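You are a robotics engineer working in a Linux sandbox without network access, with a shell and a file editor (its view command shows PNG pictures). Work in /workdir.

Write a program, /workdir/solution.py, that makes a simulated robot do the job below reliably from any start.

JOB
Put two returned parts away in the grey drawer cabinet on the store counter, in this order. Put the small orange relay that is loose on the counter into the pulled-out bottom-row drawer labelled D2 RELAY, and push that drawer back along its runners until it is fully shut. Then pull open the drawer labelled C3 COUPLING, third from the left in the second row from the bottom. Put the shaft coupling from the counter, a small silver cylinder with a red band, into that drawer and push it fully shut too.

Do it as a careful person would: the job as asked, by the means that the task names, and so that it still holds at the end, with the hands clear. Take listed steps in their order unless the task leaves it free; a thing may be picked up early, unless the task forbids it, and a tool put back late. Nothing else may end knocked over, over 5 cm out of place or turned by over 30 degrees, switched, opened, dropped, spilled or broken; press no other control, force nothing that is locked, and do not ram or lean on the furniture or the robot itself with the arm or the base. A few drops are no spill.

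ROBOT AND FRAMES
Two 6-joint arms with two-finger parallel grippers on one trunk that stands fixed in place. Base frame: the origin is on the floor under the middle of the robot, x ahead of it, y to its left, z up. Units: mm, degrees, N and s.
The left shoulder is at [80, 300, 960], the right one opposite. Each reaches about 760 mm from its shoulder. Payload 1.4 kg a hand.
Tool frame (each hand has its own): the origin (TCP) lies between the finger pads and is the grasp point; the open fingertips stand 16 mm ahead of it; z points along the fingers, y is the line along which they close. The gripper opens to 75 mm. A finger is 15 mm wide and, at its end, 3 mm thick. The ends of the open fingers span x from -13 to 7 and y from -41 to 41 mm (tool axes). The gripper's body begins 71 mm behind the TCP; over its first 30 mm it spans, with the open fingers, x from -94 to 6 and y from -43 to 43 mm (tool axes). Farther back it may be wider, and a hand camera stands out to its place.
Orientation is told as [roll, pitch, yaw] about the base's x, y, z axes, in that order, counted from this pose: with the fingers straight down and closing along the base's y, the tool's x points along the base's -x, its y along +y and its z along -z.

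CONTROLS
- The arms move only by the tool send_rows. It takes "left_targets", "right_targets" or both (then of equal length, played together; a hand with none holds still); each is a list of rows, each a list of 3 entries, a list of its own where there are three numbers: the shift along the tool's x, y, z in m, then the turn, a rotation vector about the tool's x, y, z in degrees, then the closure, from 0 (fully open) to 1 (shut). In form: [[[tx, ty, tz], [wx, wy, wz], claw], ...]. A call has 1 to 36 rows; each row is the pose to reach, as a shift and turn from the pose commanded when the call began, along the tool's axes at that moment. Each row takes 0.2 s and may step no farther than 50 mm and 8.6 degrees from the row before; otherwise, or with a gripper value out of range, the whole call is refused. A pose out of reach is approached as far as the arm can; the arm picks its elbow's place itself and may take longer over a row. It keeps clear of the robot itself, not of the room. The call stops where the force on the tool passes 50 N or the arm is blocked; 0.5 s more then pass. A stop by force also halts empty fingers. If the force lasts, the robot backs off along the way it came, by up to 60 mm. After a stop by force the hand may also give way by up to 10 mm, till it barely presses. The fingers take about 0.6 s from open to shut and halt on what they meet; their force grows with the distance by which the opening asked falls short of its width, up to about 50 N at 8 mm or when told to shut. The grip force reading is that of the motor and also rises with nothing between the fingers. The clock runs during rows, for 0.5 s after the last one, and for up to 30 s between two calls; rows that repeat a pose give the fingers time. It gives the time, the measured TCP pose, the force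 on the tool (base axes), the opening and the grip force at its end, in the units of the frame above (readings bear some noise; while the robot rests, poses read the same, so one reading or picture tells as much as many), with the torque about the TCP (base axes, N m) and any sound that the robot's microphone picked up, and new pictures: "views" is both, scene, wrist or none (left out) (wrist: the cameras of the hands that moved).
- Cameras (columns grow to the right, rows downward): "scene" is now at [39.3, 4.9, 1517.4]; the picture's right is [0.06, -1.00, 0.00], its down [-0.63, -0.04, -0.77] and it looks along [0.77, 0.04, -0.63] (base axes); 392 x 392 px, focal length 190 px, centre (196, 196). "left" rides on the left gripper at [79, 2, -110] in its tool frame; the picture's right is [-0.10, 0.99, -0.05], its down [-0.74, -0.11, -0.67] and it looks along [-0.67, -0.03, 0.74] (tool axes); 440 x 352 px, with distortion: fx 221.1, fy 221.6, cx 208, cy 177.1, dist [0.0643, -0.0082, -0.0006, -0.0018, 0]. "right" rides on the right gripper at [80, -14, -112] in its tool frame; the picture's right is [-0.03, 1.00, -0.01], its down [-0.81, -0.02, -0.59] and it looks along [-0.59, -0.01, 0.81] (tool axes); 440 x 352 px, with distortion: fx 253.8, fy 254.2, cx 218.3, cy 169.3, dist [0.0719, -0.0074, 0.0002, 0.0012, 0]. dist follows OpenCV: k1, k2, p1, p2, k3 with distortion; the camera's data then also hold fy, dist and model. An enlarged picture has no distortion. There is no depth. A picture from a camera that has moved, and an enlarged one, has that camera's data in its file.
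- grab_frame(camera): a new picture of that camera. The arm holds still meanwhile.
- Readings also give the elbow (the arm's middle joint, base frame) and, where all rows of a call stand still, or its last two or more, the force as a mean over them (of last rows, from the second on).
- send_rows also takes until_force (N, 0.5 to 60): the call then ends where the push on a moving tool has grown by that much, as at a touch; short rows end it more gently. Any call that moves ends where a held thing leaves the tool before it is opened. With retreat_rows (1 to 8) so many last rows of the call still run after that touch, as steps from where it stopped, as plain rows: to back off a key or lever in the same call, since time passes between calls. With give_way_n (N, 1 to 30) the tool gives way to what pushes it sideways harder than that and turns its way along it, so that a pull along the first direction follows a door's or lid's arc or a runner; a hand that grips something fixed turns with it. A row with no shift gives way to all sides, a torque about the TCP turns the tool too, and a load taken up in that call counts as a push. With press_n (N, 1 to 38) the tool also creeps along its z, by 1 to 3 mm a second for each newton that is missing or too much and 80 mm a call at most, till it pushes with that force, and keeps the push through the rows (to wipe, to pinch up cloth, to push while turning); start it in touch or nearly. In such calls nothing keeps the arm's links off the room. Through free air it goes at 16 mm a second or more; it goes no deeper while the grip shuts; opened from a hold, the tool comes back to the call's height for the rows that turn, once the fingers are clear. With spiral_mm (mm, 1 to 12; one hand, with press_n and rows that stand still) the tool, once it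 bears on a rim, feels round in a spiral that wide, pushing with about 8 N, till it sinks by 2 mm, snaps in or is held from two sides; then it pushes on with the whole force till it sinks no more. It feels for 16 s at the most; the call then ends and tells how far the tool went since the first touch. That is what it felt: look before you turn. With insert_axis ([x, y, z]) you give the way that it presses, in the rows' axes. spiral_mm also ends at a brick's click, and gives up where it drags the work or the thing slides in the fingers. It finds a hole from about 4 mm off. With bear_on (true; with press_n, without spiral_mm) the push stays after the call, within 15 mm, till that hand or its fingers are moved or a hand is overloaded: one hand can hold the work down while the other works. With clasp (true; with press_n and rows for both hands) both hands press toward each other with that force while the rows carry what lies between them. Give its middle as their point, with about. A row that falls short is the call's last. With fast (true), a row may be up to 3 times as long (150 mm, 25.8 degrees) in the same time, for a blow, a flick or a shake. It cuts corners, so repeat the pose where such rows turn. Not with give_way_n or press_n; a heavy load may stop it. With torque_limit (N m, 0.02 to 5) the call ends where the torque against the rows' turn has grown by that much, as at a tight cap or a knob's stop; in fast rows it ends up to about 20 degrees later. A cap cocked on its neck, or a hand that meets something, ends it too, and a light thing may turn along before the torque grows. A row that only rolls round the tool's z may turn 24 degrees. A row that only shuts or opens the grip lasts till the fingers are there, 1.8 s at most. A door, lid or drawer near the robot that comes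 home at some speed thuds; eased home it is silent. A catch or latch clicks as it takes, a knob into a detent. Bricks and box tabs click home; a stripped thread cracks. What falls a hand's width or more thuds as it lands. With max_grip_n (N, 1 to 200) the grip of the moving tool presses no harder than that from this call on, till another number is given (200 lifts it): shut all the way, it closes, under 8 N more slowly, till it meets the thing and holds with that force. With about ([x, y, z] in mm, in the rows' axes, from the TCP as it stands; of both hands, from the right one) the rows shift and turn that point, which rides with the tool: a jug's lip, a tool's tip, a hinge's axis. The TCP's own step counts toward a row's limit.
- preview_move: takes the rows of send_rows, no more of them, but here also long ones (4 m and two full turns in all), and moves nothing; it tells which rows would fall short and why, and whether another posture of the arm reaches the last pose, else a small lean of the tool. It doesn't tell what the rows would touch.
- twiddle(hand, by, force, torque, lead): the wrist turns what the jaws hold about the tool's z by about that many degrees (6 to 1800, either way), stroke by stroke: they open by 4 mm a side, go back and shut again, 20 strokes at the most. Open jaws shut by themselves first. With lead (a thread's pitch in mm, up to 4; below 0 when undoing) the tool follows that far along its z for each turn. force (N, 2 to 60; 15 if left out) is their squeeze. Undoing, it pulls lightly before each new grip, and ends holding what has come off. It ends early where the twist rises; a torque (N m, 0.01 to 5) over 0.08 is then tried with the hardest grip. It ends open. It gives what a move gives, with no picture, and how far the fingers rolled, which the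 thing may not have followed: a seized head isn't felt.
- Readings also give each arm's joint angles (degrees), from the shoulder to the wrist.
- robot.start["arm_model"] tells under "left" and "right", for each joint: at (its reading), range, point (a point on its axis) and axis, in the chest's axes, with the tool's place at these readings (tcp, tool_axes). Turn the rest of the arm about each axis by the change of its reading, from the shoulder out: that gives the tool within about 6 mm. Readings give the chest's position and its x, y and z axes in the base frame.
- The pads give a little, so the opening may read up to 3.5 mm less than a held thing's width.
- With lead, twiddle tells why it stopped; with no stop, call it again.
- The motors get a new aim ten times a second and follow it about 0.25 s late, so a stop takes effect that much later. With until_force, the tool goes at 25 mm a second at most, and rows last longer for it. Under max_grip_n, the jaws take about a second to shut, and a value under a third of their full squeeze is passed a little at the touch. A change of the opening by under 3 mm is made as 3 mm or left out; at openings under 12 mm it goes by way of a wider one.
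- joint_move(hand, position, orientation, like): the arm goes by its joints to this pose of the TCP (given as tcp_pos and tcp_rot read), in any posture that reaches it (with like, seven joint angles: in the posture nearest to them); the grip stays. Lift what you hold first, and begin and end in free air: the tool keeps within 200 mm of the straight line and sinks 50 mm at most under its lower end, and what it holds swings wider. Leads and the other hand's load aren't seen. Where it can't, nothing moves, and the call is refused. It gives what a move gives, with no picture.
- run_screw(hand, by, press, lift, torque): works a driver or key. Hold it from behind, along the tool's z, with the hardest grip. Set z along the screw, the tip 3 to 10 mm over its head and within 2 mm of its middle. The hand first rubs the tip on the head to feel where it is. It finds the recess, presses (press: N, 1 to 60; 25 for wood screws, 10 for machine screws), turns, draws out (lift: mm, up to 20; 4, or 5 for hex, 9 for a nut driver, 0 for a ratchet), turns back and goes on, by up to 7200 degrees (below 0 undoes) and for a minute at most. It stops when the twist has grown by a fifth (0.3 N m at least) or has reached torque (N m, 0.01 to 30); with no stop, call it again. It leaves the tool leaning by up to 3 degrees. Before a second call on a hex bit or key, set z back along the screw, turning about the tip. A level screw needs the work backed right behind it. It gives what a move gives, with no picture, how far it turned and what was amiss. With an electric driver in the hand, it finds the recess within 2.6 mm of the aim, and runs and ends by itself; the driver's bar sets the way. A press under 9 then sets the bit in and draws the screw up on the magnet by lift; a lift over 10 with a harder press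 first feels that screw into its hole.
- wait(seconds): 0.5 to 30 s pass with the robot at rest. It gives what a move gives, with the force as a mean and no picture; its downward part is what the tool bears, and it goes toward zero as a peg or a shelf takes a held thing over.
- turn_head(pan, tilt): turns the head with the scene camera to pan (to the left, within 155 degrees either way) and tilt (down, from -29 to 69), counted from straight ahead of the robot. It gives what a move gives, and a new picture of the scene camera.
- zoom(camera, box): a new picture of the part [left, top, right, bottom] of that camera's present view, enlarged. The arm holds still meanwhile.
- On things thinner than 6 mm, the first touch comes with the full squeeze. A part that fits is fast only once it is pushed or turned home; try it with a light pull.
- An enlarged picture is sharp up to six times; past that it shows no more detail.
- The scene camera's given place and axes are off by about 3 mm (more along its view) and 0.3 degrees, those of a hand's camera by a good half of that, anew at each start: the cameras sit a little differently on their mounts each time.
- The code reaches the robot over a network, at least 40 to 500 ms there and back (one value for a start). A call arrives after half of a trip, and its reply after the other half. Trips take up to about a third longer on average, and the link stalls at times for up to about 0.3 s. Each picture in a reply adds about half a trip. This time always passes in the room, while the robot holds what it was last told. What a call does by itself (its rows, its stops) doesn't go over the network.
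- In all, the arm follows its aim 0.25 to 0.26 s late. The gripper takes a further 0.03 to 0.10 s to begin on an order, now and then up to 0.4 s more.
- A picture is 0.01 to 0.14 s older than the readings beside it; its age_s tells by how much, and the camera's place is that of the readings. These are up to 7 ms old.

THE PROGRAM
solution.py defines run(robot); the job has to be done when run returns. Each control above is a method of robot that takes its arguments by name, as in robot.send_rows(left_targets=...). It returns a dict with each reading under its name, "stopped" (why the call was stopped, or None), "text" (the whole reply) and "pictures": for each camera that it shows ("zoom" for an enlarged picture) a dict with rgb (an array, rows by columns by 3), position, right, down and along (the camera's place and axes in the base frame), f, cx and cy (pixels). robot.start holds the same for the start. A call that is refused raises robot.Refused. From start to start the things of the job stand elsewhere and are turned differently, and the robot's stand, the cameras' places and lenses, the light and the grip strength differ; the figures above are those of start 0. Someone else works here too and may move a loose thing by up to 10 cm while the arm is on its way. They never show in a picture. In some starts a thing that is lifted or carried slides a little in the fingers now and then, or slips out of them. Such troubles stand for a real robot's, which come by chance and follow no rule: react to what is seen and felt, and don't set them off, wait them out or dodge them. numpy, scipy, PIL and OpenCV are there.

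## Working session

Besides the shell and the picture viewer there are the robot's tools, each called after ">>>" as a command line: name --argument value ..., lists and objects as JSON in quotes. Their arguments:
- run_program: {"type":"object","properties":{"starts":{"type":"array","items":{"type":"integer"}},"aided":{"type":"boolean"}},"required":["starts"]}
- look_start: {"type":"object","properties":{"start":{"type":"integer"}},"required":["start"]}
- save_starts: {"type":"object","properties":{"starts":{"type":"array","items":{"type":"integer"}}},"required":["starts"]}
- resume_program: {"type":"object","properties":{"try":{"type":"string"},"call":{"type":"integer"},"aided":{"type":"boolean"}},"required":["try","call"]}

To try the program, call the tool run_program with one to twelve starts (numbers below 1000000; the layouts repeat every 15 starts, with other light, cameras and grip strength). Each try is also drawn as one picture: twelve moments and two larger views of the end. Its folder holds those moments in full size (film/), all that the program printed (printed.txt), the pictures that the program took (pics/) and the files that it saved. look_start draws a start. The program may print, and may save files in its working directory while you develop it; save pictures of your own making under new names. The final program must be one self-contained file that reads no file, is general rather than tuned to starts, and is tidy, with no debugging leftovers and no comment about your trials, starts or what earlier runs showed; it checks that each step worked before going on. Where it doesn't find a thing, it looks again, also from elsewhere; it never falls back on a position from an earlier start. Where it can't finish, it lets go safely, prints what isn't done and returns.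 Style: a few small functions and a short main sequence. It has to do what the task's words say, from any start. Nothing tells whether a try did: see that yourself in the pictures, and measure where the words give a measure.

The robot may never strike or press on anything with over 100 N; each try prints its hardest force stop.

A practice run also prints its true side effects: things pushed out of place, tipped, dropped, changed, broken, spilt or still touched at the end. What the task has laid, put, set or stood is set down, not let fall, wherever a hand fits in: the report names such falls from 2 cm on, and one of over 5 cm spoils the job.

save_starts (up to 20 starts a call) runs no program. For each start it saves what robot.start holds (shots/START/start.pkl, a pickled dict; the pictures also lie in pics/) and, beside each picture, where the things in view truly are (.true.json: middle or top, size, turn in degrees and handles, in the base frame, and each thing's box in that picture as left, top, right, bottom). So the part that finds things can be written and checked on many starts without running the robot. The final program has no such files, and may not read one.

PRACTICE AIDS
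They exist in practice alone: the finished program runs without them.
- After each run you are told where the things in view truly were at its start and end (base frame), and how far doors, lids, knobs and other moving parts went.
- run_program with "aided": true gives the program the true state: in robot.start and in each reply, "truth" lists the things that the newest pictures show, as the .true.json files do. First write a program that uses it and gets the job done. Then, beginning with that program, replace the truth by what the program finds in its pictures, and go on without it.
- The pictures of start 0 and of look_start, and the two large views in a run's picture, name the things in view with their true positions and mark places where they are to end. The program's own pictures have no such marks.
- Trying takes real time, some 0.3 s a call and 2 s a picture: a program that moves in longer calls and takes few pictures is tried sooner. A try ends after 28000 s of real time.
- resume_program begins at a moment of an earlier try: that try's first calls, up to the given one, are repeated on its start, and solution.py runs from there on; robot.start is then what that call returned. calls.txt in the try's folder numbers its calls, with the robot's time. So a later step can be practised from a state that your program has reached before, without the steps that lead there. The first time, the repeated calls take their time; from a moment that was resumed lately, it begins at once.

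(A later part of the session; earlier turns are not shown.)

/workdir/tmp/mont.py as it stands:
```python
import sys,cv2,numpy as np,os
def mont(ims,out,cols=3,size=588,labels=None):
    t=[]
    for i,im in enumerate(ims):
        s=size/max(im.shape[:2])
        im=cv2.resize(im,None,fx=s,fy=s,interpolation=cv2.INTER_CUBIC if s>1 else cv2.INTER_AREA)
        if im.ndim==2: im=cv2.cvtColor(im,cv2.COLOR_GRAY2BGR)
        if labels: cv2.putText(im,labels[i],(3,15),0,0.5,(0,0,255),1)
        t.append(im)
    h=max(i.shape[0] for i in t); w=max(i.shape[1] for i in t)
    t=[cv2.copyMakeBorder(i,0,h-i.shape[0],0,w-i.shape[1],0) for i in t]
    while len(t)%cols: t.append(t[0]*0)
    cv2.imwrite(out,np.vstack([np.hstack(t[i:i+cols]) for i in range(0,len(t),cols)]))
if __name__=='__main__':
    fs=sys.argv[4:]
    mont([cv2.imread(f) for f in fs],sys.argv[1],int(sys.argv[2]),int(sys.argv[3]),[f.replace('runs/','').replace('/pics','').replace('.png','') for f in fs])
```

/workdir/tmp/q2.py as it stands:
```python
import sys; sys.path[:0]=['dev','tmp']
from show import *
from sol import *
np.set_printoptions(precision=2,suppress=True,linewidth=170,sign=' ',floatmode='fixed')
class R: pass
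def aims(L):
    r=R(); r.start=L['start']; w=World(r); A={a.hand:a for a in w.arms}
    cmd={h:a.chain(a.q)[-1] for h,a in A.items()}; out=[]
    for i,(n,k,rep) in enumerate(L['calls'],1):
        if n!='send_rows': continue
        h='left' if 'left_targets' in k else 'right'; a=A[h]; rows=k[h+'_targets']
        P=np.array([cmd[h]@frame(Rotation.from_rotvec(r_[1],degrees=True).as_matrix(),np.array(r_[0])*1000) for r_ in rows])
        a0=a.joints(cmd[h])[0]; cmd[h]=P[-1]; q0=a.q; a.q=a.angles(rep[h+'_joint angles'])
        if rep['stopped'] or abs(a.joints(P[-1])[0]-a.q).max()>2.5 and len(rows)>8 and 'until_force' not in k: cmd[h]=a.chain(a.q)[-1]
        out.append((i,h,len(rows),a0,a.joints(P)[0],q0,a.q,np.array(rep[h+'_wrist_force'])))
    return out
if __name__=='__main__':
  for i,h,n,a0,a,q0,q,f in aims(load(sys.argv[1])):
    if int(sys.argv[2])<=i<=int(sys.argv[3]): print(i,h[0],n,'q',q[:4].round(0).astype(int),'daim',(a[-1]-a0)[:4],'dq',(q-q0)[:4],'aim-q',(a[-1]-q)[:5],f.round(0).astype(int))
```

```bash
cd /workdir && sed -n 261,520p dev/core.py
```

```text
    if name == 'relay':
        blue = np.float32(view.rgb[..., 2])
        solid = surroundings(np.uint8(mask | (blue < 0.52 * surroundings(blue, 91))), 3)
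        mask = mask | cv2.morphologyEx(solid, cv2.MORPH_OPEN, cv2.getStructuringElement(cv2.MORPH_ELLIPSE, (5, 5)))
    for pixels in view.red_patches(mask):
        spot = view.on_level(pixels.mean(0), 18)
        if spot[0] > -600 and -520 < spot[1] < 350 and view.world.gaps(spot[None], loose=False).min() > 5:
            fits += fit_part(view, name, pixels)
    misfit, part = min(fits, key=lambda fit: fit[0], default=(np.inf, None))
    note('part', misfit, name, *([part.pose[:3, 3], heading_of(part.pose), part.size, part.standing] if part else []))  # dev
    return part if misfit < 25 else None


def sight_part(view, part):
    """How far the part's red top and sides show from where they are expected, or None if they are not near."""
    (middle, above), gain = view.project(transform(part.pose, np.array([(0, 0, 0), (0, 0, 1)])))
    up = (above - middle) / norm(above - middle)
    directions = np.transpose([up, up[::-1] * (1, -1), up[::-1] * (-1, 1)])
    expected = (view.project(outline(part, view.pose()[:3, 3]))[0] @ directions).max(0)
    for pixels in view.red_patches(view.redness > 0.18):
        top, one_side, other_side = errors = ((pixels @ directions).max(0) + 0.5 - expected) / gain[0]
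        note('sight', errors)  # dev
        if abs(errors).max() < 20 and abs(one_side + other_side) < 6:
            return view.pose()[:3, :2] @ directions @ (top, one_side / 2, other_side / 2)
        if (norm(pixels - middle, axis=1) < 12 * gain[0]).sum() > 20:
            return np.zeros(3)  # it is there, but partly hidden or in line with the other part
    return None


# ---------------------------------------------------------------- the workplace

class World:
    """What is known of the cabinet, the loose parts and the errors of the robot's readings."""

    def __init__(self, robot):
        self.robot, self.scene = robot, robot.start['pictures']['scene']
        self.out, self.depth = {D2: TRAVEL, C3: 0}, 1.0  # how far the drawers stand out; their length factor
        self.loose, self.left_at = {}, {}  # the parts to keep clear of; where parts left the fingers
        self.state, self.cov = np.zeros(len(SPREAD)), np.diag(SPREAD ** 2)
        self.arms = [Arm(self, hand) for hand in ARM]

    def scale(self, state=None):
        return stack(self.depth, *(self.state if state is None else state).T[4:6])

    def at(self, drawer, point, out=None):
        """Where a point of the nominal drawer is, at its present or the given extension."""
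        out = self.out[drawer] if out is None else out
        return (CELLS[drawer.row, drawer.column] + point) * self.scale() - (out, 0, 0)

    def gaps(self, points, radii=0, loose=True):
        """Least distance from a set of spheres to each obstacle; negative inside it."""
        boxes = [FIXED_BOXES * self.scale(), (self.shut()[:, None] + HANDLE_BOX) * self.scale()]
        for drawer in (drawer for drawer, out in self.out.items() if out > 5):
            stock = [((103 - a, y - b, FLOOR), (103 + a, y + b, 57)) for a, b in drawer.stock for y in (-30, 30)]
            boxes.append(self.at(drawer, DRAWER_BOXES + stock))
        boxes += [[(body(part).min(0), body(part).max(0))] for part in self.loose.values() if loose]
        points, gaps = np.ascontiguousarray(np.moveaxis(points, -1, -2), np.float32), []
        for low, high in np.float32(np.concatenate(boxes))[..., None]:
            beyond = np.maximum(low - points, points - high)
            gaps.append((norm(beyond.clip(0), axis=-2) + beyond.max(-2).clip(None, 0) - radii).min(-1))
        return np.stack(gaps, -1)

    def picture(self, low, high, tiles=1):
        """An enlarged view, from the head, of the space between two corners."""
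        def correct(read, state):
            return read @ frame(turn('xyz', *state[..., HEAD].T[3:]), state[..., HEAD][..., :3])

        pixels = View(self, self.scene, correct).project(np.array(list(product(*zip(low, high)))))[0]
        full = len(self.scene['rgb'])
        side = int(np.clip(np.ptp(pixels, axis=0).max() / tiles, full / 6, full // tiles))
        corner = np.clip((pixels.min(0) + pixels.max(0) - side * tiles) / 2, 0, full - side * tiles)
        lefts, tops = (range(int(c), int(c) + side * tiles, side) for c in corner)
        shots = [[self.robot.zoom(camera='scene', box=[x, y, x + side, y + side])['pictures']['zoom']
                  for x in lefts] for y in tops]
        rgb = np.vstack([np.hstack([shot['rgb'] for shot in row]) for row in shots])
        return View(self, {**shots[0][0], 'rgb': rgb}, correct)

    def shut(self):
        return np.delete(CELLS.reshape(-1, 3), [4 * d.row + d.column for d in self.out if self.out[d]], 0)

    def fit(self, view, state):
        """Fit the state to the shut drawers' handles; its support grows with the points that agree."""
        cells, weights = self.shut(), np.linalg.cholesky(inv(self.cov))
        for reach in (5, 3.5, 2.5, 1.5):
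            pixels, radius = view.bows(cells, state)
            offsets = np.linspace(-reach, reach, 51)[:, None]
            score = view.tube(pixels + offsets[..., None] * radius, radius)
            share = (score - 0.5 * score.max(0)).clip(1e-9) * (abs(offsets - offsets[score.argmax(0), 0]) < 1)
            seen = pixels + radius * ((share * offsets).sum(0) / share.sum(0))[:, None]

            def errors(x):
                across = ((view.bows(cells, x)[0] - seen) * radius).sum(1) / (radius ** 2).sum(1)
                return TUBE * across[score.max(0) > 0.25]

            fit = least_squares(lambda x: np.r_[np.arctan(errors(x) / reach) * 2, (x - self.state) @ weights],
                                state, x_scale=SPREAD, max_nfev=8)
            state = fit.x
        note('refine', (abs(errors(state)) < 1.5).sum(), len(errors(state)), np.median(np.r_[0, abs(errors(state))]), norm((state - self.state) @ weights), view.pose(state)[:3, 3] - view.pose()[:3, 3], state[:6], view=view, state=state)  # dev
        support = np.sign(1.5 - abs(errors(state))).sum() - norm((state - self.state) @ weights) ** 2
        return support, state, inv(fit.jac.T @ fit.jac)

    def refine(self, view, needed, *guesses):
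        """Take on the best fit from the present state or these guesses, if it has the needed support."""
        support, state, cov = max((self.fit(view, x) for x in guesses or [self.state]), key=lambda fit: fit[0])
        if support >= needed:
            self.state, self.cov = state, cov
        return support >= needed

    def survey(self, pan):
        """Turn the head that way and locate the cabinet."""
        self.state[:6] = *turn('z', pan) @ (680, 0, COUNTER), pan, 1, 1
        self.clear_view()
        self.scene = self.robot.turn_head(pan=pan, tilt=40)['pictures']['scene']
        state = find_grid(self.picture((0, -600, 0), (0, 600, 400), 3))
        if state is None:
            return False
        # One camera cannot tell size from distance: begin with a counter in proportion to the cabinet.
        eye, spread = np.array(self.scene['position']), np.diag(SPREAD)
        factor = eye[2] / (COUNTER * state[4:6].mean() + eye[2] - state[2])
        self.state[:6] = *(eye + factor * (state[:3] - eye)), state[3], *(factor * state[4:6])
        spread[2] += COUNTER * spread[4:6].mean(0)
        self.cov = spread @ spread.T
        self.clear_view()
        x, y = (cabinet_pose(self.state) @ (-100, -75, 0, 1))[:2]
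        self.scene = self.robot.turn_head(pan=float(np.degrees(np.arctan2(y, x))), tilt=42)['pictures']['scene']
        return self.refine(self.picture((0, -350, 40), (0, 200, 400), 2), 90)

    def measure(self, drawer):
        """How far the drawer stands out, from where its handle is seen."""
        self.clear_view()
        view = self.picture(self.at(drawer, HANDLE - (0, 45, 0), 185), self.at(drawer, HANDLE + (30, 45, 0), 0))
        outs = np.arange(-6, 180, 0.25)
        cells = CELLS[drawer.row, drawer.column] - stack(outs / self.depth, 0, 0)
        score = view.tube(*view.bows(cells)).clip(0, 0.8).reshape(len(outs), -1).mean(1)
        if score.max() < 0.25:
            raise Setback(f'the handle of {drawer.name} is not in sight')
        share = (score - 0.75 * score.max()).clip(0) * (abs(outs - outs[score.argmax()]) < 6)
        self.out[drawer] = np.average(outs, weights=share)
        note('out', drawer.name, self.out[drawer], score.max())  # dev
        return self.out[drawer]

    def look_for(self, name):
        """The part, if the head sees it in front of the cabinet or farther round; else None."""
        self.clear_view()
        for low, high, tiles in (((-440, -300, 0), (0, 100, 0), 2), ((-560, -520, 0), (20, 350, 0), 3)):
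            view = self.picture(low, high, tiles)
            self.loose = {other: part for other in SIZES if (part := find_part(view, other))}
            if name in self.loose:
                return self.loose.pop(name)
        return None

    def holds(self, drawer, name):
        """Whether the part left the fingers over the open drawer and has not come down on the counter."""
        over = name in self.left_at and abs(self.left_at[name] - self.at(drawer, (100, 0, 0)))[:2].max() < 100
        return over and not self.look_for(name)

    def clear_view(self):
        for arm in self.arms:
            arm.park()


# ---------------------------------------------------------------- the arms

class Arm:
    """One arm; its joint angles count from upper arm upright, forearm and fingers level ahead."""

    def __init__(self, world, hand):
        self.world, self.hand, self.side = world, hand, 1 if hand == 'left' else -1
        start = world.robot.start
        self.base = np.add(start['chest position'], (60, 300 * self.side, 0))
        self.low, self.high = np.sort(self.angles(np.transpose(start['arm_model'][hand]['range'])), 0)
        self.q = self.aim = self.angles(start[hand + '_joint angles'])
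        self.width, self.claw = start[hand + '_grip_width'], 0.0
        self.held = None  # the part in the fingers, with its pose in the tool frame

    def angles(self, reading):
        return (np.delete(reading, 2, -1) - (0, 0, 90, 0, 90, 0)) * (-self.side, 1, 1, 1, self.side, -self.side)

    def chain(self, q, error=np.zeros(9)):
        """Base frame poses of the six links and the tool."""
        poses = [frame(np.eye(3), self.base)]
        for axis, link, angle in zip('zyyyzx', LINKS, (q + error[..., :6]).T):
            poses.append(poses[-1] @ frame(turn(axis, angle), link))
        return poses[1:] + [poses[-1] @ frame(AHEAD, WRIST_TO_TCP + error[..., 6:])]

    def links(self, q):
        """True poses of the six links and the tool in the cabinet frame."""
        return inv(cabinet_pose(self.world.state)) @ self.chain(q, self.world.state[ARM[self.hand]])

    @property
    def pose(self):
        return self.links(self.q)[-1]

    def joints(self, pose):
        """Joint angles for a tool pose, and the reach or joint travel that they leave spare."""
        error, pose = self.world.state[ARM[self.hand]], cabinet_pose(self.world.state) @ pose
        axes = pose[..., :3, :3] @ AHEAD.T
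        x, y, z = (pose[..., :3, 3] - axes @ (WRIST_TO_TCP + error[6:]) - self.base).T
        heading = np.arctan2(y, x)
        pitch, yaw, roll = Rotation.from_matrix(turn('z', -np.degrees(heading)) @ axes).as_euler('YZX').T
        out, up = np.hypot(x, y) - LINKS[1][0] - LINKS[4][0] * np.cos(pitch), z + LINKS[4][0] * np.sin(pitch)
        upper, fore, span = norm(LINKS[2]), norm(LINKS[3]), np.hypot(out, up)
        bend = np.arccos(np.clip((span ** 2 - upper ** 2 - fore ** 2) / (2 * upper * fore), -1, 0.98))
        shoulder = np.arctan2(out, up) - np.arctan2(fore * np.sin(bend), upper + fore * np.cos(bend))
        elbow = bend - np.arctan2(LINKS[3][0], LINKS[3][2])
        q = np.degrees(stack(heading, shoulder, elbow, pitch - shoulder - elbow, yaw, roll)) - error[:6]
        spare = np.minimum(upper + fore - span - 2, 2 * np.minimum(q - self.low, self.high - q).min(-1))
        return q.clip(self.low, self.high), spare

    def spheres(self, q, opening):
        """Centres and radii of spheres that cover the arm, its hand and what that holds."""
        edges = np.vstack([np.linspace(a, b, n) for a, b, n in zip(FINGER, FINGER[1:], (5, 6, 2))])
        finger = np.vstack([*np.linspace(edges[:, 0], edges[:, 1], 4), *(edges * (1, 0, 1))]) + (0, opening / 2, 0)
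        points = np.vstack([finger, finger * (1, -1, 1), *(body(self.held) if self.held else ())])
        shape = [(i, np.array(s, float)) for i, s in (*SPHERES.items(), (6, np.pad(points, ((0, 0), (0, 1)))))]
        links = self.links(q)
        return (np.concatenate([transform(links[i], s[:, :3]) for i, s in shape], -2),
                np.concatenate([s[:, 3] for _, s in shape]))

    def crowding(self, q, opening, room):
        """A cost for leaving less than this much room around the arm."""
        centres, radii = self.spheres(q, opening)
        trunk = norm(centres[..., :2] - inv(cabinet_pose(self.world.state))[:2, 3], axis=-1) - radii
        return cramped(self.world.gaps(centres, radii), room) + lack(140, trunk.min(-1))

    def cost(self, pose, opening, room):
        """A cost for tool poses that are cramped or hard to reach."""
        q, spare = self.joints(pose)
        return self.crowding(q, opening, room) + 10 * cramped(spare[..., None], 8) + 0.002 * q[..., 4] ** 2

    def fits(self, pose, opening, room=0):
        q, spare = self.joints(pose)
        return spare > 0 and self.world.gaps(*self.spheres(q, opening)).min() > room

    def send(self, aims, **options):
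        """Command these joint angles, a row each; tell the force on the tool at the end."""
        shifts, turns = between(self.chain(self.aim)[-1], self.chain(aims)[-1])
        rows = [[(s / 1000).round(6).tolist(), t.round(4).tolist(), self.claw] for s, t in zip(shifts, turns)]
        reply = self.world.robot.send_rows(**{self.hand + '_targets': rows}, **options)
        self.q, self.width = self.angles(reply[self.hand + '_joint angles']), reply[self.hand + '_grip_width']
        trouble = reply['stopped'] or next((key for key in reply if 'out of reach' in key), None)
        self.aim = self.q if trouble else aims[-1]
        if trouble: note('TROUBLE', reply['text'][:300])  # dev
        if self.held and self.width < 10:
            trouble = f'the {self.held.name} slipped out of the fingers'
            self.let_go()
        if trouble and 'until_force' not in options:
            raise Setback(trouble)
        return norm(reply[self.hand + '_wrist_force'])

    def follow(self, path, speed, **options):
        """Run along a path of joint angles, easing in and out and leading the joints' friction."""
        stretch = norm(self.chain(path)[3][:, :2, 3] - self.base[:2], axis=1, keepdims=True) / 500
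        lead = (FRICTION + stretch * STRAIN) * np.tanh(np.gradient(path, axis=0) * len(path) / 0.3) - stretch * SAG
        path = np.vstack([self.aim, (path + lead)[1:].clip(self.low, self.high)])
        tool = self.chain(path)[-1]
        shifts, turns = between(tool[:-1], tool[1:])
        way = np.r_[0, np.maximum(norm(shifts, axis=1), 6 * norm(turns, axis=1)).cumsum()]
        phase = np.linspace(0, np.pi, int(way[-1] * np.pi / 2 / (0.2 * speed)) + 2)[1:]
        aims = stack(*(np.interp(way[-1] * (1 - np.cos(phase)) / 2, way, joint) for joint in path.T))
```

```bash
cd /workdir && sed -n '521,$p' dev/core.py; cat dev/build.sh; cat tmp/ed.py; cat tmp/ev.py
```

```text
        for first in range(0, len(aims), 36):
            self.send(aims[first:first + 36], **options)

    def travel(self, goal):
        """Go to these joint angles, round whatever is in the way."""
        def path(*detour):
            way = np.linspace(0, 1, 17)[:, None]
            return self.q + way * (goal - self.q) + np.sin(np.pi * way) * stack(*detour, 0, 0)[..., None, :]

        def cost(*detour):
            q = path(*detour)[:, 1:-1].reshape(-1, 6)
            limits = lack(3, np.minimum(q - self.low, self.high - q)).sum(1) + lack(-60, q[:, 2])
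            crowding = self.crowding(q, self.width, 60 if self.held else 45) + 30 * limits
            return crowding.reshape(-1, 15).sum(1) + norm(detour, axis=0) ** 2 + 100

        route = path(*cheapest(cost, *4 * [(-45, 45)]))
        note('travel', self.hand, goal, route[8] - (route[0] + route[-1]) / 2, self.world.gaps(*self.spheres(route, self.width)).min(1)[::2])  # dev
        self.follow(route, 150 if self.held else 210)
        if abs(self.aim - self.q).max() > 2.5:
            note('RESYNC', self.aim - self.q)  # dev
            self.aim = self.q

    def move(self, goal, within=4, speed=70, **options):
        """Go straight to a tool pose, then correct until the tool is within so many mm of it."""
        shift, spin = between(self.pose, goal)
        way = np.linspace(0, 1, 12)[:, None]
        path = self.joints(self.pose @ frame(Rotation.from_rotvec(way * spin, degrees=True).as_matrix(), way * shift))[0]
        self.follow(path, speed, **options)
        first = self.pose[:3, 3] - goal[:3, 3]  # dev
        for _ in range(6):
            if norm(between(self.pose, goal)[0]) < within:
                break
            self.send(np.array([self.aim + (path[-1] - self.q).clip(-0.5, 0.5)]).clip(self.low, self.high))
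        note('move', goal[:3, 3], first, _, self.pose[:3, 3] - goal[:3, 3], pose=self.pose, state=self.world.state)  # dev
        return norm(between(self.pose, goal)[0])

    def nudge(self, step):
        """Go on in such small steps until the tool no longer follows them."""
        for _ in range(14):
            before = self.pose
            force = self.send(np.array([self.aim + self.joints(shifted(before, step))[0] - self.q]), until_force=25)
            note('nudge', (self.pose - before)[:3, 3], force)  # dev
            if (self.pose - before)[:3, 3] @ step < 0.4 * step @ step or force > 32:
                break

    @contextmanager
    def reaching(self, *poses):
        """Go through these poses to the last, and come back the same way whatever happens there."""
        way_back = []
        try:
            for pose in poses:
                way_back.append(self.pose)
                if self.held and len(way_back) > 1 and self.look()[1]:
                    self.move(way_back[-1], within=2.5)
                if self.move(pose, within=2 if pose is poses[-1] else 3, speed=50) > 15:
                    raise Setback('the hand is held up on its way')
            yield
        finally:
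            for pose in reversed(way_back):
                self.move(pose, within=10, speed=50)

    def grip(self, opening):
        self.claw = float(np.clip(1 - opening / 75, 0, 1))
        self.send(np.array(2 * [self.aim]), max_grip_n=35)

    def let_go(self):
        self.world.left_at[self.held.name], self.held = self.pose[:3, 3], None
        self.grip(self.width + 9)

    def look(self, lost=False):
        """Take a picture from the hand and correct the arm by it; when lost, search widely first."""
        world, q, errors = self.world, self.q, ARM[self.hand]
        picture = world.robot.grab_frame(camera=self.hand)['pictures'][self.hand]
        view = View(world, picture, lambda read, x: self.chain(q, x[..., errors])[-1] @ inv(self.chain(q)[-1]) @ read)
        world.cov[errors, errors] += np.diag(DRIFT ** 2)
        note('look', lost=lost, hand=self.hand, q=q, picture=picture, prior=world.state, cov=world.cov.copy(), out=list(world.out.values()), depth=world.depth)  # dev
        if not lost:
            return view, world.refine(view, 8)
        wrist = stack(*np.mgrid[-12:12:0.5, -10:10:0.8, -5:6:5])
        states = np.tile(world.state, (wrist.size // 3, 1))
        states[:, errors][:, 3:6] += wrist.reshape(-1, 3)
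        best = view.matches(states).reshape(4, -1).argmax(1)  # one for each band of the wrist's pitch
        note('lost', view.matches(states).reshape(4, -1).max(1), wrist.reshape(4, -1, 3)[range(4), best])  # dev
        return view, world.refine(view, 40, *states.reshape(4, -1, len(SPREAD))[range(4), best])

    def park(self):
        """Stand the arm clear of the work and of the head's view of it."""
        sights = stack(*np.transpose([(x, y, z) for y in range(-330, 200, 65) for x, z in
                                      ((-400, 0), (-280, 0), (-160, 30), (0, 56), (0, 220), (0, 400))]))
        eye = (inv(cabinet_pose(self.world.state)) @ (*self.world.scene['position'], 1))[:3]
        sights = (sights - eye) / norm(sights - eye, axis=1, keepdims=True)

        def posture(outward, shoulder):
            return stack(self.side * outward, shoulder, -15 - shoulder, 55, 0, 0)

        def cost(outward, shoulder):
            centres, radii = self.spheres(posture(outward, shoulder), 75)
            centres, radii = centres[:, radii > 0] - eye, radii[radii > 0]
            aside = np.sqrt((centres ** 2).sum(-1) - (centres @ sights.T).max(-1).clip(0) ** 2) - radii
            return (self.crowding(posture(outward, shoulder), 75, 70) + lack(30, aside).sum(1) / 4
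                    + abs(outward - 30) + 3 * abs(shoulder + 30) + 10)

        goal = posture(*cheapest(cost, (-15, 125), (-40, 35)))
        if abs(goal - self.q).max() > 6:
            self.travel(goal)

    def rise(self):
        """Lift the hand straight up from where it starts, which may be below the counter's edge."""
        x, y, z = self.chain(self.q)[-1][:3, 3]
        goal = frame(turn('y', 65) @ AHEAD, (x - 10, y, max(z, 1070)))
        self.move(inv(cabinet_pose(self.world.state)) @ goal, within=30, speed=150)


# ---------------------------------------------------------------- plans

def lookout(arm, spot, dip):
    """Take the hand near that spot, turned to the middle of the cabinet."""
    def pose(x, y, z):
        return frame(turn('ZY', np.degrees(np.arctan2(-75 - y, 100 - x)), dip) @ AHEAD, stack(x, y, z))

    place = cheapest(lambda *p: arm.cost(pose(*p), 75, 60) + norm(stack(*p) - spot, axis=-1) + 10,
                     *((c - 150, c + 150) for c in spot))
    arm.travel(arm.joints(pose(*place))[0])


def hover(pose):
    """The pose from which a part on the counter is approached."""
    return shifted(pose, (0, 0, 25) - 60 * pose[..., :3, 2])


def as_held(part, tool):
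    """The part in the tool frame, once the fingers have closed on it and squared it up."""
    skew = (heading_of(tool) - heading_of(part.pose) + 45) % 90 - 45
    pose = inv(tool) @ part.pose @ frame(turn('z', skew), (0, 0, 0))
    return part._replace(pose=shifted(pose, (0, -pose[1, 3], 0)))


def upright_dip(held):
    """The dip of the fingers at which the held part hangs as it stood."""
    return np.degrees(np.arctan2(-held.pose[2, 2], -held.pose[0, 2]))


def carrying(held, x, y, z, heading, dip):
    """The tool pose over x, y that has the held part's lowest point at height z."""
    axes = turn('ZY', heading, dip) @ AHEAD
    return frame(axes, stack(x, y, z - (axes[..., 2, :] @ body(held).T).min(-1)))


def plan_grasp(arm, part):
    """A pose that takes the part by its top, the fingers sloping as a drawer needs, and the opening for it."""
    def pose(heading, dip):
        return frame(turn('ZY', heading, dip) @ AHEAD, (*part.pose[:2, 3], max(part.size[2] - 3, 19)))

    def cost(heading, dip, opening):
        skew = abs((heading - heading_of(part.pose) + 90) % 180 - 90) * (part.name == 'relay' or not part.standing)
        return (arm.cost(pose(heading, dip), opening, 15) + arm.cost(hover(pose(heading, dip)), opening, 20)
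                + 0.5 * np.minimum(skew, 90 - skew) ** 2 + 0.7 * skew + 0.1 * (dip - 37) ** 2 + 10)

    for opening in (70, part.size[0] + 16):
        grasp = pose(*cheapest(lambda *p: cost(*p, opening), (-110, 110), (33, 90)))
        if arm.fits(grasp, opening) and arm.fits(hover(grasp), opening, 8):
            return grasp, opening
    return None, None


def plan_release(arm, drawer):
    """Poses that bring the held part over the drawer's front and down to a free spot of its floor."""
    opening = np.ptp(body(arm.held)[:, 1]) + 6
    (entry, _, rim), floor = arm.world.at(drawer, (80, 0, 111)), arm.world.at(drawer, (0, 0, FLOOR))[2]

    def poses(x, y, heading, dip, fall):
        x, y, _ = arm.world.at(drawer, stack(x, y, 0)).T
        for height, back in ((rim - floor + 22, 1), (80, 0.5), (50, 0), (fall / 2 + 25, 0), (fall, 0)):
            flatter = dip - 0.15 * (height - fall)  # which keeps the higher poses within reach
            yield carrying(arm.held, x + back * np.minimum(entry - x, 0), y, floor + height, heading, flatter)

    def cost(x, y, heading, dip, fall):
        way = list(poses(x, y, heading, dip, fall))
        costs = [arm.cost(pose, opening, 9) for pose in way]
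        landing = transform(way[-1], body(arm.held)) * (1, 1, 0) + (0, 0, floor + 20)
        return (np.max(costs, 0) + np.mean(costs, 0) + cramped(arm.world.gaps(landing), 4) / 5
                + 3 * fall + lack(fall, 13) + 0.2 * (dip - upright_dip(arm.held)) ** 2)

    zones = [cheapest(cost, (55, 90), (-45, 45), (-70, 70), (25, 75), (5, 45)),  # in front of the stock
             cheapest(cost, (90, 145), (-12, 12), (-60, 60), (12, 50), (5, 45)),  # between it
             cheapest(cost, (128, 160), sorted((10 * arm.side, 45 * arm.side)), (-50, 50), (3, 35), (5, 45))]  # behind
    best = zones[cost(*np.transpose(zones)).argmin()]
    note('release', best, cost(*np.transpose(zones)), arm.joints(np.array(list(poses(*best))))[1], np.sort(arm.world.gaps(*arm.spheres(arm.joints(np.array(list(poses(*best))))[0], opening)).min(0))[:5], np.argsort(arm.world.gaps(*arm.spheres(arm.joints(np.array(list(poses(*best))))[0], opening)).min(0))[:5].tolist())  # dev
    return list(poses(*best))[::2]


# ---------------------------------------------------------------- actions

def ready_arm(world, drawer):
    """The arm nearer to the drawer, corrected by pictures of the cabinet."""
    handle = world.at(drawer, HANDLE, 0)
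    arm = min(world.arms, key=lambda a: norm(a.links(a.q)[0, :3, 3] - handle))
    world.clear_view()
    fixes = 0
    for spot in ((-270, 90, 250), (-190, 130, 190), (-320, 40, 280), (-220, 0, 250)):
        lookout(arm, np.multiply(spot, (1, arm.side, 1)) + (0, handle[1], 0), 45)
        fixes += arm.look(lost=not fixes)[1]
        if fixes == 2:
            return arm
    raise Setback(f'the {arm.hand} camera does not show the cabinet')


def search(arm, name):
    """Look for a part from the head, then from the hand."""
    if part := arm.world.look_for(name):
        return part
    for spot in product((-330, -220), (-230, 30), [190]):
        lookout(arm, spot, 75)
        if part := find_part(arm.look()[0], name):
            return part
    raise Setback(f'the {name} is not to be seen on the counter')


def pick(arm, part, grasp, opening):
    """Check from close by that the part is still there, take it and lift it."""
    arm.grip(opening)
    arm.travel(arm.joints(shifted(hover(grasp), (0, 0, 10)))[0])
    arm.move(hover(grasp))
    off = sight_part(arm.look()[0], part)
    if off is None:
        raise Setback(f'the {part.name} is no longer where it was seen')
    note('grasp', off, grasp[:3, 3], grasp[:3, 2], arm.joints(grasp)[0])  # dev
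    grasp, part = shifted(grasp, off), part._replace(pose=shifted(part.pose, off))
    with arm.reaching(shifted(grasp, (0, 0, 20) - 15 * grasp[:3, 2]), grasp):
        arm.grip(0)
        note('gripped', arm.width, pose=arm.pose, state=arm.world.state)  # dev
        if not part.size[:2].min() - 7 < arm.width < part.size[:2].max() + 5:
            arm.grip(opening)
            raise Setback(f'the fingers did not close on the {part.name}')
        arm.held = as_held(part, arm.pose)


def release(arm, *poses):
    """Carry the held part to the first pose, lower it through the others and let it go."""
    arm.travel(arm.joints(poses[0])[0])
    off = sight_part(arm.look()[0], arm.held._replace(pose=arm.pose @ arm.held.pose))
    note('inhand', off)  # dev
    if off is not None:
        poses = [shifted(pose, (*-off[:2].clip(-4, 4), max(-off[2], 0))) for pose in poses]
    arm.move(poses[0])
    with arm.reaching(*poses[1:]):
        note('letgo', arm.width, pose=arm.pose, state=arm.world.state, held=body(arm.held), goal=poses[-1], off=off, out=dict(zip('DC', arm.world.out.values())))  # dev
        arm.let_go()


def set_aside(arm):
    """Stand the held part on the counter, clear of where the drawers come out."""
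    def pose(x, y, heading, z):
        return carrying(arm.held, x, y, z, heading, upright_dip(arm.held))

    def cost(x, *rest):
        return arm.cost(pose(x, *rest, 60), 70, 40) + arm.cost(pose(x, *rest, 10), 70, 30) + abs(x + 150) / 2

    with supposing(arm.world, C3, 1):
        spot = cheapest(cost, (-260, -100), (-340, 60), (-60, 60))
    release(arm, pose(*spot, 60), pose(*spot, 0))


@contextmanager
def supposing(world, drawer, share):
    """Plan as if the drawer stood out by that share of its travel."""
    out, world.out[drawer] = world.out[drawer], share * TRAVEL * world.depth
    try:
        yield
    finally:
        world.out[drawer] = out


def slide(arm, drawer, target):
    """Take the drawer by its handle, slide it to that extension and ease it on to its stop."""
    world, opening = arm.world, 50
    handle, stroke = world.at(drawer, HANDLE), stack(world.out[drawer] - target, 0, 0)

    def pose(dip, heading, roll, short):
        axes = turn('YZX', dip, heading, 90 * np.sign(roll)) @ AHEAD
        return frame(axes, handle - (short * axes.T[2]).T)

    def cost(dip, heading, roll, short):
        stops = (-45, 0, 0), stroke / 2, np.minimum(stroke, 3 - handle[0]), (0, 0, 0)
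        return (sum(arm.cost(shifted(pose(dip, heading, roll, short), stop), opening, 16) for stop in stops)
                + 0.2 * (dip ** 2 + heading ** 2) + 3 * (short - 2) ** 2)

    with supposing(world, drawer, 0):
        plan = cheapest(cost, (-10, 45), (-40, 40), (-1, 1), (0, 9))
    touch = pose(*plan)
    note('slide', drawer.name, target, plan, *arm.joints(touch), *arm.joints(shifted(touch, stroke)))  # dev
    arm.grip(opening)
    arm.travel(arm.joints(shifted(touch, -70 * touch[:3, 2]))[0])
    for back in (45, 25):
        arm.look()
        arm.move(shifted(touch, -back * touch[:3, 2]))
    try:
        arm.move(touch, within=2.5)
        arm.grip(0)
        note('handle', arm.width)  # dev
        if not 2 < arm.width < 14:
            raise Setback(f'the fingers did not close on the handle of {drawer.name}')
        arm.move(shifted(touch, stroke), within=np.inf, speed=50, until_force=35)
        arm.nudge(3 * np.sign(stroke))
        arm.send(arm.q[None])
        world.out[drawer] = max(world.out[drawer] + touch[0, 3] - arm.pose[0, 3], 0.1)
    finally:
        arm.grip(opening)
        arm.move(shifted(arm.pose, -60 * touch[:3, 2]), within=20)


def pull_open(arm, drawer):
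    full = TRAVEL * arm.world.depth
    if arm.world.measure(drawer) < 0.88 * full:
        slide(arm, drawer, 0.97 * full)
        if arm.world.measure(drawer) < 0.88 * full:
            raise Setback(f'{drawer.name} did not come out far enough')


def push_shut(arm, drawer):
    arm.world.measure(drawer)
    for beyond in (0, 4, 8):
        slide(arm, drawer, -beyond)
        if arm.world.measure(drawer) < 1:
            arm.world.out[drawer] = 0
            return
    raise Setback(f'{drawer.name} does not go home')


def make_way(arm, drawer, name):
    """Move the part if the open drawer would keep the hand from it."""
    if not arm.held:
        part = search(arm, name)
        with supposing(arm.world, drawer, 1):
            grasp, opening = plan_grasp(arm, part)
            if opening and arm.fits(hover(grasp), opening, 15) and upright_dip(as_held(part, grasp)) < 55:
                return
        grasp, opening = plan_grasp(arm, part)
        if not opening:
            raise Setback(f'the hand cannot get at the {name}')
        pick(arm, part, grasp, opening)
    set_aside(arm)


def put_in(arm, drawer, name):
    """Take the part from the counter and stand it in the open drawer."""
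    if not arm.held:
        if arm.world.holds(drawer, name):
            return
        pull_open(arm, drawer)
        part = search(arm, name)
        grasp, opening = plan_grasp(arm, part)
        if not opening:
            slide(arm, drawer, 0)
            make_way(arm, drawer, name)
            raise Setback(f'{drawer.name} was in the way of the {name}')
        pick(arm, part, grasp, opening)
    release(arm, *plan_release(arm, drawer))
    if not arm.world.holds(drawer, name):
        raise Setback(f'the {name} is still on the counter')


def find_cabinet(world):
    pan = world.robot.start['head pan, tilt'][0]
    if not any(world.survey(float(np.clip(pan + aside, -150, 150))) for aside in (0, -30, 30, -70, 70)):
        raise Setback('the grey cabinet is not in sight')
    world.depth = np.clip(world.measure(D2) / (0.98 * TRAVEL), 0.88, 1.14)


def persist(action, *arguments):
    """Do an action, beginning it again after each setback, a few times at most."""
    for tries_left in reversed(range(6)):
        try:
            return action(*arguments)
        except Setback as setback:
            if not tries_left:
                raise
            print(f'Trying again: {setback}.')
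            note('SETBACK', str(setback))  # dev


def run(robot):
    world = World(robot)
    left_to_do = ['put the relay into D2', 'shut D2', 'put the coupling into C3', 'shut C3']
    try:
        for arm in world.arms:
            persist(arm.rise)
        persist(find_cabinet, world)
        for name, drawer in (('relay', D2), ('coupling', C3)):
            arm = persist(ready_arm, world, drawer)
            if drawer is C3:
                persist(make_way, arm, drawer, name)
            persist(put_in, arm, drawer, name)
            left_to_do.pop(0)
            persist(push_shut, arm, drawer)
            left_to_do.pop(0)
    except (Setback, robot.Refused) as reason:
        print(f'Stopped, as {reason}. Not done: {", ".join(left_to_do)}.')
        for arm in world.arms:
            with suppress(Setback, robot.Refused):
                if arm.held:
                    set_aside(arm)
                arm.park()
cd /workdir
if [ "$1" = final ]; then grep -v '# dev$' dev/core.py > solution.py; else cat dev/core.py dev/devlog.py > solution.py; fi
cat dev/core.py dev/devlog.py > dev/sol.py
def edit(*pairs, f='/workdir/dev/core.py'):
    s=open(f).read()
    for a,b in zip(pairs[::2],pairs[1::2]):
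        assert s.count(a)==1,(s.count(a),a)
        s=s.replace(a,b)
    open(f,'w').write(s)
    import os; os.system('sh /workdir/dev/build.sh')
"""ev.py runprefix : per-run summary with truth"""
import sys,glob; sys.path[:0]=['dev','tmp']
from q2 import *
from vis0 import true_cab
from truth import load as tl
np.set_printoptions(precision=1,suppress=True,linewidth=200,sign='-',floatmode='fixed')
def tframe(s):
    c=true_cab(s); return inv(frame(turn('z',c[3]),(c[0],c[1],tl(s)[1]['z0']))),c
def f0(v): return '['+' '.join(f'{x:.0f}' for x in v)+']'
if __name__=='__main__':
  for d in sorted([d for a in sys.argv[1:] for d in glob.glob(f'runs/{a}'+('' if 'start' in a else '_*'))],key=lambda d:(d[:8],int(d.split('start')[1]))):
    s=int(d.split('start')[1]); L=load(d[5:]); T,c=tframe(s); o=[]
    for i,txt,k,tr in L['notes']:
        if txt.startswith('release'): rel=txt[8:txt.index(']')+1]
        if txt.startswith('grasp'): o.append(f'off{f0(map(float,txt[7:txt.index("]")].split()))}'); rel='aside'
        if txt.startswith('SETBACK'): o.append(f'!{i}:{txt[8:50]}')
        if txt.startswith('RESYNC'): o.append(f'!{i}:resync')
        if txt.startswith('letgo'):
            off=k.get('off'); o.append('in'+(f0(off) if off is not None else 'NONE')); off=0 if off is None else off
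            want=transform(k['goal'],k['held']).mean(0)+off; est=transform(k['pose'],k['held']).mean(0)+off
            P=[((T@(*t['centre'],1))[:3],t) for t in tr.get('now',[]) if t['name'] in('timer relay','shaft coupling')]
            if P:
                p,t=min(P,key=lambda p:norm(p[0]-want)); o.append(f'{i}:{f0(map(float,rel[1:-1].split())) if rel!="aside" else rel} err{f0(p-want)} servo{f0(est-want)} t{t["tilt"]}')
            else: o.append(f'{i}:{f0(map(float,rel[1:-1].split())) if rel!="aside" else rel} servo{f0(est-want)}')
    print(d[5:],len(L['calls']),*o,sep=' ')
```

```bash
cd /workdir && cat dev/devlog.py && cat tmp/dr.py && cat tmp/show.py && cut -c1-220 runs/013_start11/notes.txt | tail -75
```

```text
import pickle, time, traceback
NOTES, CALLS, TRUTH = [], [], {}
def _fmt(v):
    if isinstance(v, (float, np.floating)): return f'{v:.2f}'
    if isinstance(v, np.ndarray): return '[' + ' '.join(f'{x:.1f}' if abs(x) > 1.3 or abs(x) < .7 else f'{x:.3f}' for x in v.ravel()) + ']'
    return str(v)
def note(*a, **k):
    if 'view' in k:
        v = k.pop('view'); k['rgb'] = v.rgb; k['px'] = v.bows(CELLS.reshape(-1, 3), k['state'])[0]
    if 'state' in k: k['state'] = k['state'].copy()
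    NOTES.append((len(CALLS), ' '.join(map(_fmt, a)), k, dict(TRUTH)))
    if ECHO: print(NOTES[-1][0], NOTES[-1][1])
ECHO = False
class Recorder:
    def __init__(self, robot): self._r, self.start, self.Refused = robot, robot.start, robot.Refused
    def __getattr__(self, name):
        def call(**k):
            r = getattr(self._r, name)(**k)
            CALLS.append((name, k, r))
            if r.get('truth'): TRUTH['now'] = r['truth']
            return r
        return call
_run = run
def run(robot):
    t = time.process_time()
    try:
        _run(Recorder(robot))
    except Exception:
        print(traceback.format_exc()[-900:])
    note('cpu', time.process_time() - t)
    open('notes.txt', 'w').write('\n'.join(f'{n[0]} {n[1]}' for n in NOTES) + '\n')
    pickle.dump(dict(start=robot.start, calls=CALLS, notes=NOTES), open('log.pkl', 'wb'))
import sys; sys.path[:0]=['dev','tmp']
from ev import *
L=load(sys.argv[1]); T,c=tframe(int(sys.argv[1].split('start')[1]))
R_=[tuple(map(int,a.split('-'))) for a in sys.argv[2:]]
for i,(n,k,r) in enumerate(L['calls'],1):
    if n=='send_rows' and any(a<=i<=b for a,b in R_):
        h='left' if 'left_targets' in k else 'right'; tr=r.get('truth') or []
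        print(i,len(k[h+'_targets']),f"t{r['t']:.0f}",(T@(*r[h+'_tcp_pos'],1))[:3],'F',f0(T[:3,:3]@r[h+'_wrist_force']),r[h+'_grip_width'],*[f"{t['name'][-5:]}={t['now']}" for t in tr if t['name'].endswith(('ics cabinet drawer d-two','ics cabinet drawer c-three'))],
          *[f"{t['name'][6]}{f0((T@(*t['centre'],1))[:3])}t{t['tilt']}" for t in tr if t['name'] in('timer relay','shaft coupling')],r['stopped'] or '',[l for l in r['text'].split('\n') if 'sound' in l or 'heard' in l] or '')
"""show.py run_dir call_numbers... : pictures of those calls (1-based), with handle overlay where refined"""
import sys,pickle,cv2,numpy as np,glob; sys.path[:0]=['dev','tmp']
from mont import mont
def load(r): return pickle.load(open(sorted(glob.glob(f'runs/{r}'))[-1]+'/log.pkl','rb'))
def pic(L,n):
    for i,txt,k,_ in L['notes']:
        if i==n and 'rgb' in k:
            z=2 if len(k['rgb'])<500 else 1
            im=cv2.resize(k['rgb'][:,:,::-1].copy(),None,fx=z,fy=z,interpolation=cv2.INTER_CUBIC)
            for p in np.clip(((k['px']+.5)*z-.5)*16,-1e6,1e6).astype(int): cv2.circle(im,tuple(map(int,p)),24,(0,255,0),-1,cv2.LINE_AA,4)
            return im
    return list(L['calls'][n-1][2]['pictures'].values())[0]['rgb'][:,:,::-1].copy()
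if __name__=='__main__':
    ims=[];lab=[]
    for a in sys.argv[1:]:
        if 'start' in a: L=load(a); r=a
        else: ims.append(pic(L,int(a))); lab.append(r+' '+a)
    mont(ims,'tmp/a.png',min(3,len(ims)),560,lab)
103 handle 7.40
104 move [-147.6 -148.3 178.8] [2.0 -1.088 1.273] 0 [2.0 -1.088 1.273]
105 nudge [-0.3 0.3 0.7] 16.95
108 move [-204.9 -148.7 179.8] [0.4 1.5 -0.719] 0 [0.4 1.5 -0.719]
108 travel left [30.0 -30.0 15.0 55.0 0.0 0.0] [-6.6 -3.2 4.2 0.965 0.0 0.0] [47.2 41.9 61.0 87.7 87.5 86.5 84.8 82.5 79.8]
110 out C3 148.85 0.68
114 part 118.08 relay [-183.3 -159.6 5.9] 81.23 [29.5 8.1 11.8] False
114 part 1.78 coupling [-185.5 -159.2 18.5] 110.00 [31.7 34.7 36.9] True
115 travel left [-30.4 27.0 -9.1 22.5 0.3 -3.0] [0.0 0.1 -0.1 0.0 0.0 -0.0] [79.5 82.9 85.5 87.1 87.8 87.5 86.3 64.0 38.1]
117 move [-225.1 -132.3 95.0] [0.772 1.240 -0.725] 0 [0.772 1.240 -0.725]
118 look
118 refine 18 19 0.21 1.78 [-0.1 -0.822 0.6] [747.2 168.5 890.3 6.3 0.992 1.080]
118 sight [-2.4 -2.4 2.0]
118 grasp [-1.4 -1.7 -2.4] [-185.5 -159.2 33.9] [0.7 -0.4 -0.6] [-30.0 41.1 -15.1 14.8 0.2 -2.6]
119 move [-196.8 -154.2 60.6] [-0.5 -0.2 0.934] 0 [-0.5 -0.2 0.934]
120 move [-186.9 -160.9 31.6] [-0.0 -0.1 0.4] 0 [-0.0 -0.1 0.4]
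121 gripped 32.40
122 move [-197.2 -154.4 61.5] [-1.6 2.6 -8.6] 0 [-1.6 2.6 -8.6]
123 move [-224.5 -132.0 95.7] [-1.8 3.6 -6.4] 0 [-1.8 3.6 -6.4]
123 release [137.5 42.1 -28.6 3.0 32.0] [55932.1 178586.3 1467.1] [43.3 25.7 3.9 4.1 4.3] [3.8 3.8 9.3 14.4 15.9] [20, 18, 1, 23, 19]
123 travel left [-19.5 37.4 -28.3 -15.8 -4.0 -0.982] [-11.5 -19.7 -0.988 5.4 0.0 0.0] [42.2 60.2 85.4 86.1 86.2 85.5 83.7 71.4 27.1]
125 look
125 refine 16 16 0.20 1.14 [0.876 -0.0 0.6] [748.1 168.5 889.6 6.2 0.992 1.080]
125 sight [3.4 -0.6 0.871]
125 inhand [-2.6 0.6 2.3]
128 move [-66.5 -107.6 299.2] [0.7 0.1 -7.1] 2 [0.779 0.2 -3.2]
135 move [-9.1 -107.6 229.2] [-0.1 -0.5 -7.7] 5 [-0.5 0.5 6.1]
136 look
136 refine 1 4 3.19 0.30 [-0.1 -0.0 0.7] [748.2 168.5 889.6 6.2 0.992 1.080]
143 move [-9.1 -107.6 211.4] [2.1 -0.2 4.5] 5 [1.244 -0.2 5.3]
143 letgo 32.00
145 move [-9.7 -107.2 235.3] [-0.952 0.4 3.3] 0 [-0.952 0.4 3.3]
146 move [-65.7 -107.4 296.0] [0.3 3.1 1.7] 0 [0.3 3.1 1.7]
146 travel left [30.0 -30.0 15.0 55.0 0.0 0.0] [-0.922 -1.264 -0.4 -0.2 0.0 0.0] [26.2 44.5 77.5 87.1 88.2 88.0 86.5 83.9 80.3]
151 part inf relay
151 part inf coupling
160 part inf relay
160 part inf coupling
161 out C3 146.63 0.67
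161 slide C3 0 [-0.0 -0.761 -0.5 2.5] [-33.7 34.1 5.4 -35.7 38.0 -90.8] 54.44 [-24.3 65.9 -52.5 -9.7 28.5 -90.8] 9.29
162 travel left [-39.9 24.4 20.7 -41.4 44.2 -90.8] [-3.3 -1.115 1.8 0.4 0.0 0.0] [79.9 83.0 85.4 87.2 88.1 88.2 60.4 44.2 56.4]
164 look
164 refine 70 70 0.15 1.00 [0.5 1.7 -0.727] [747.7 168.5 889.9 6.2 0.992 1.080]
165 move [-194.2 -148.2 179.3] [0.872 1.5 -0.2] 0 [0.872 1.5 -0.2]
166 look
166 refine 60 60 0.15 1.86 [-1.9 -1.030 -0.1] [747.7 168.5 889.8 6.2 0.992 1.080]
167 move [-174.2 -148.4 179.3] [1.041 0.724 0.4] 0 [1.041 0.724 0.4]
168 move [-149.2 -148.8 179.3] [0.3 0.0 -0.1] 0 [0.3 0.0 -0.1]
169 handle 7.80
170 TROUBLE t: 334.9
left_tcp_pos: [760.1, 25.4, 1061.9]
left_tcp_rot: [-87.7, -0.7, 94.6]
left_wrist_force: [-1.0, 0.8, 0.5]
left_moment: [0.11, 0.07, -0.06]
left_grip_width: 7.8
left_gripper_force: 36.0
left_joint angles: [24.7, 64.5, 0.0, 39.4, -11.3, 119.4, 90.6]
left_elbow: [295.1, 192.0, 1074.1]
right_tcp
170 move [-2.5 -148.8 179.3] [-5.0 -1.4 7.6] 0 [-5.0 -1.4 7.6]
171 TROUBLE t: 336.1
left_tcp_pos: [759.9, 25.4, 1062.0]
left_tcp_rot: [-87.2, -0.9, 94.8]
left_wrist_force: [2.4, -1.9, 1.1]
left_moment: [0.03, 0.11, 0.05]
left_grip_width: 7.8
left_gripper_force: 35.9
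left_joint angles: [24.8, 64.6, 0.0, 38.9, -10.2, 119.6, 90.6]
left_elbow: [295.0, 192.1, 1072.9]
right_tcp_
171 nudge [-0.2 -0.711 -1.6] 3.25
174 move [-67.9 -150.1 184.8] [0.952 2.0 1.7] 0 [0.952 2.0 1.7]
174 travel left [30.0 -30.0 15.0 55.0 0.0 0.0] [-3.7 2.5 4.0 1.8 0.0 0.0] [43.3 49.9 50.8 76.6 86.8 88.0 87.4 84.7 80.0]
176 out C3 -0.01 0.70
176 cpu 78.06
```

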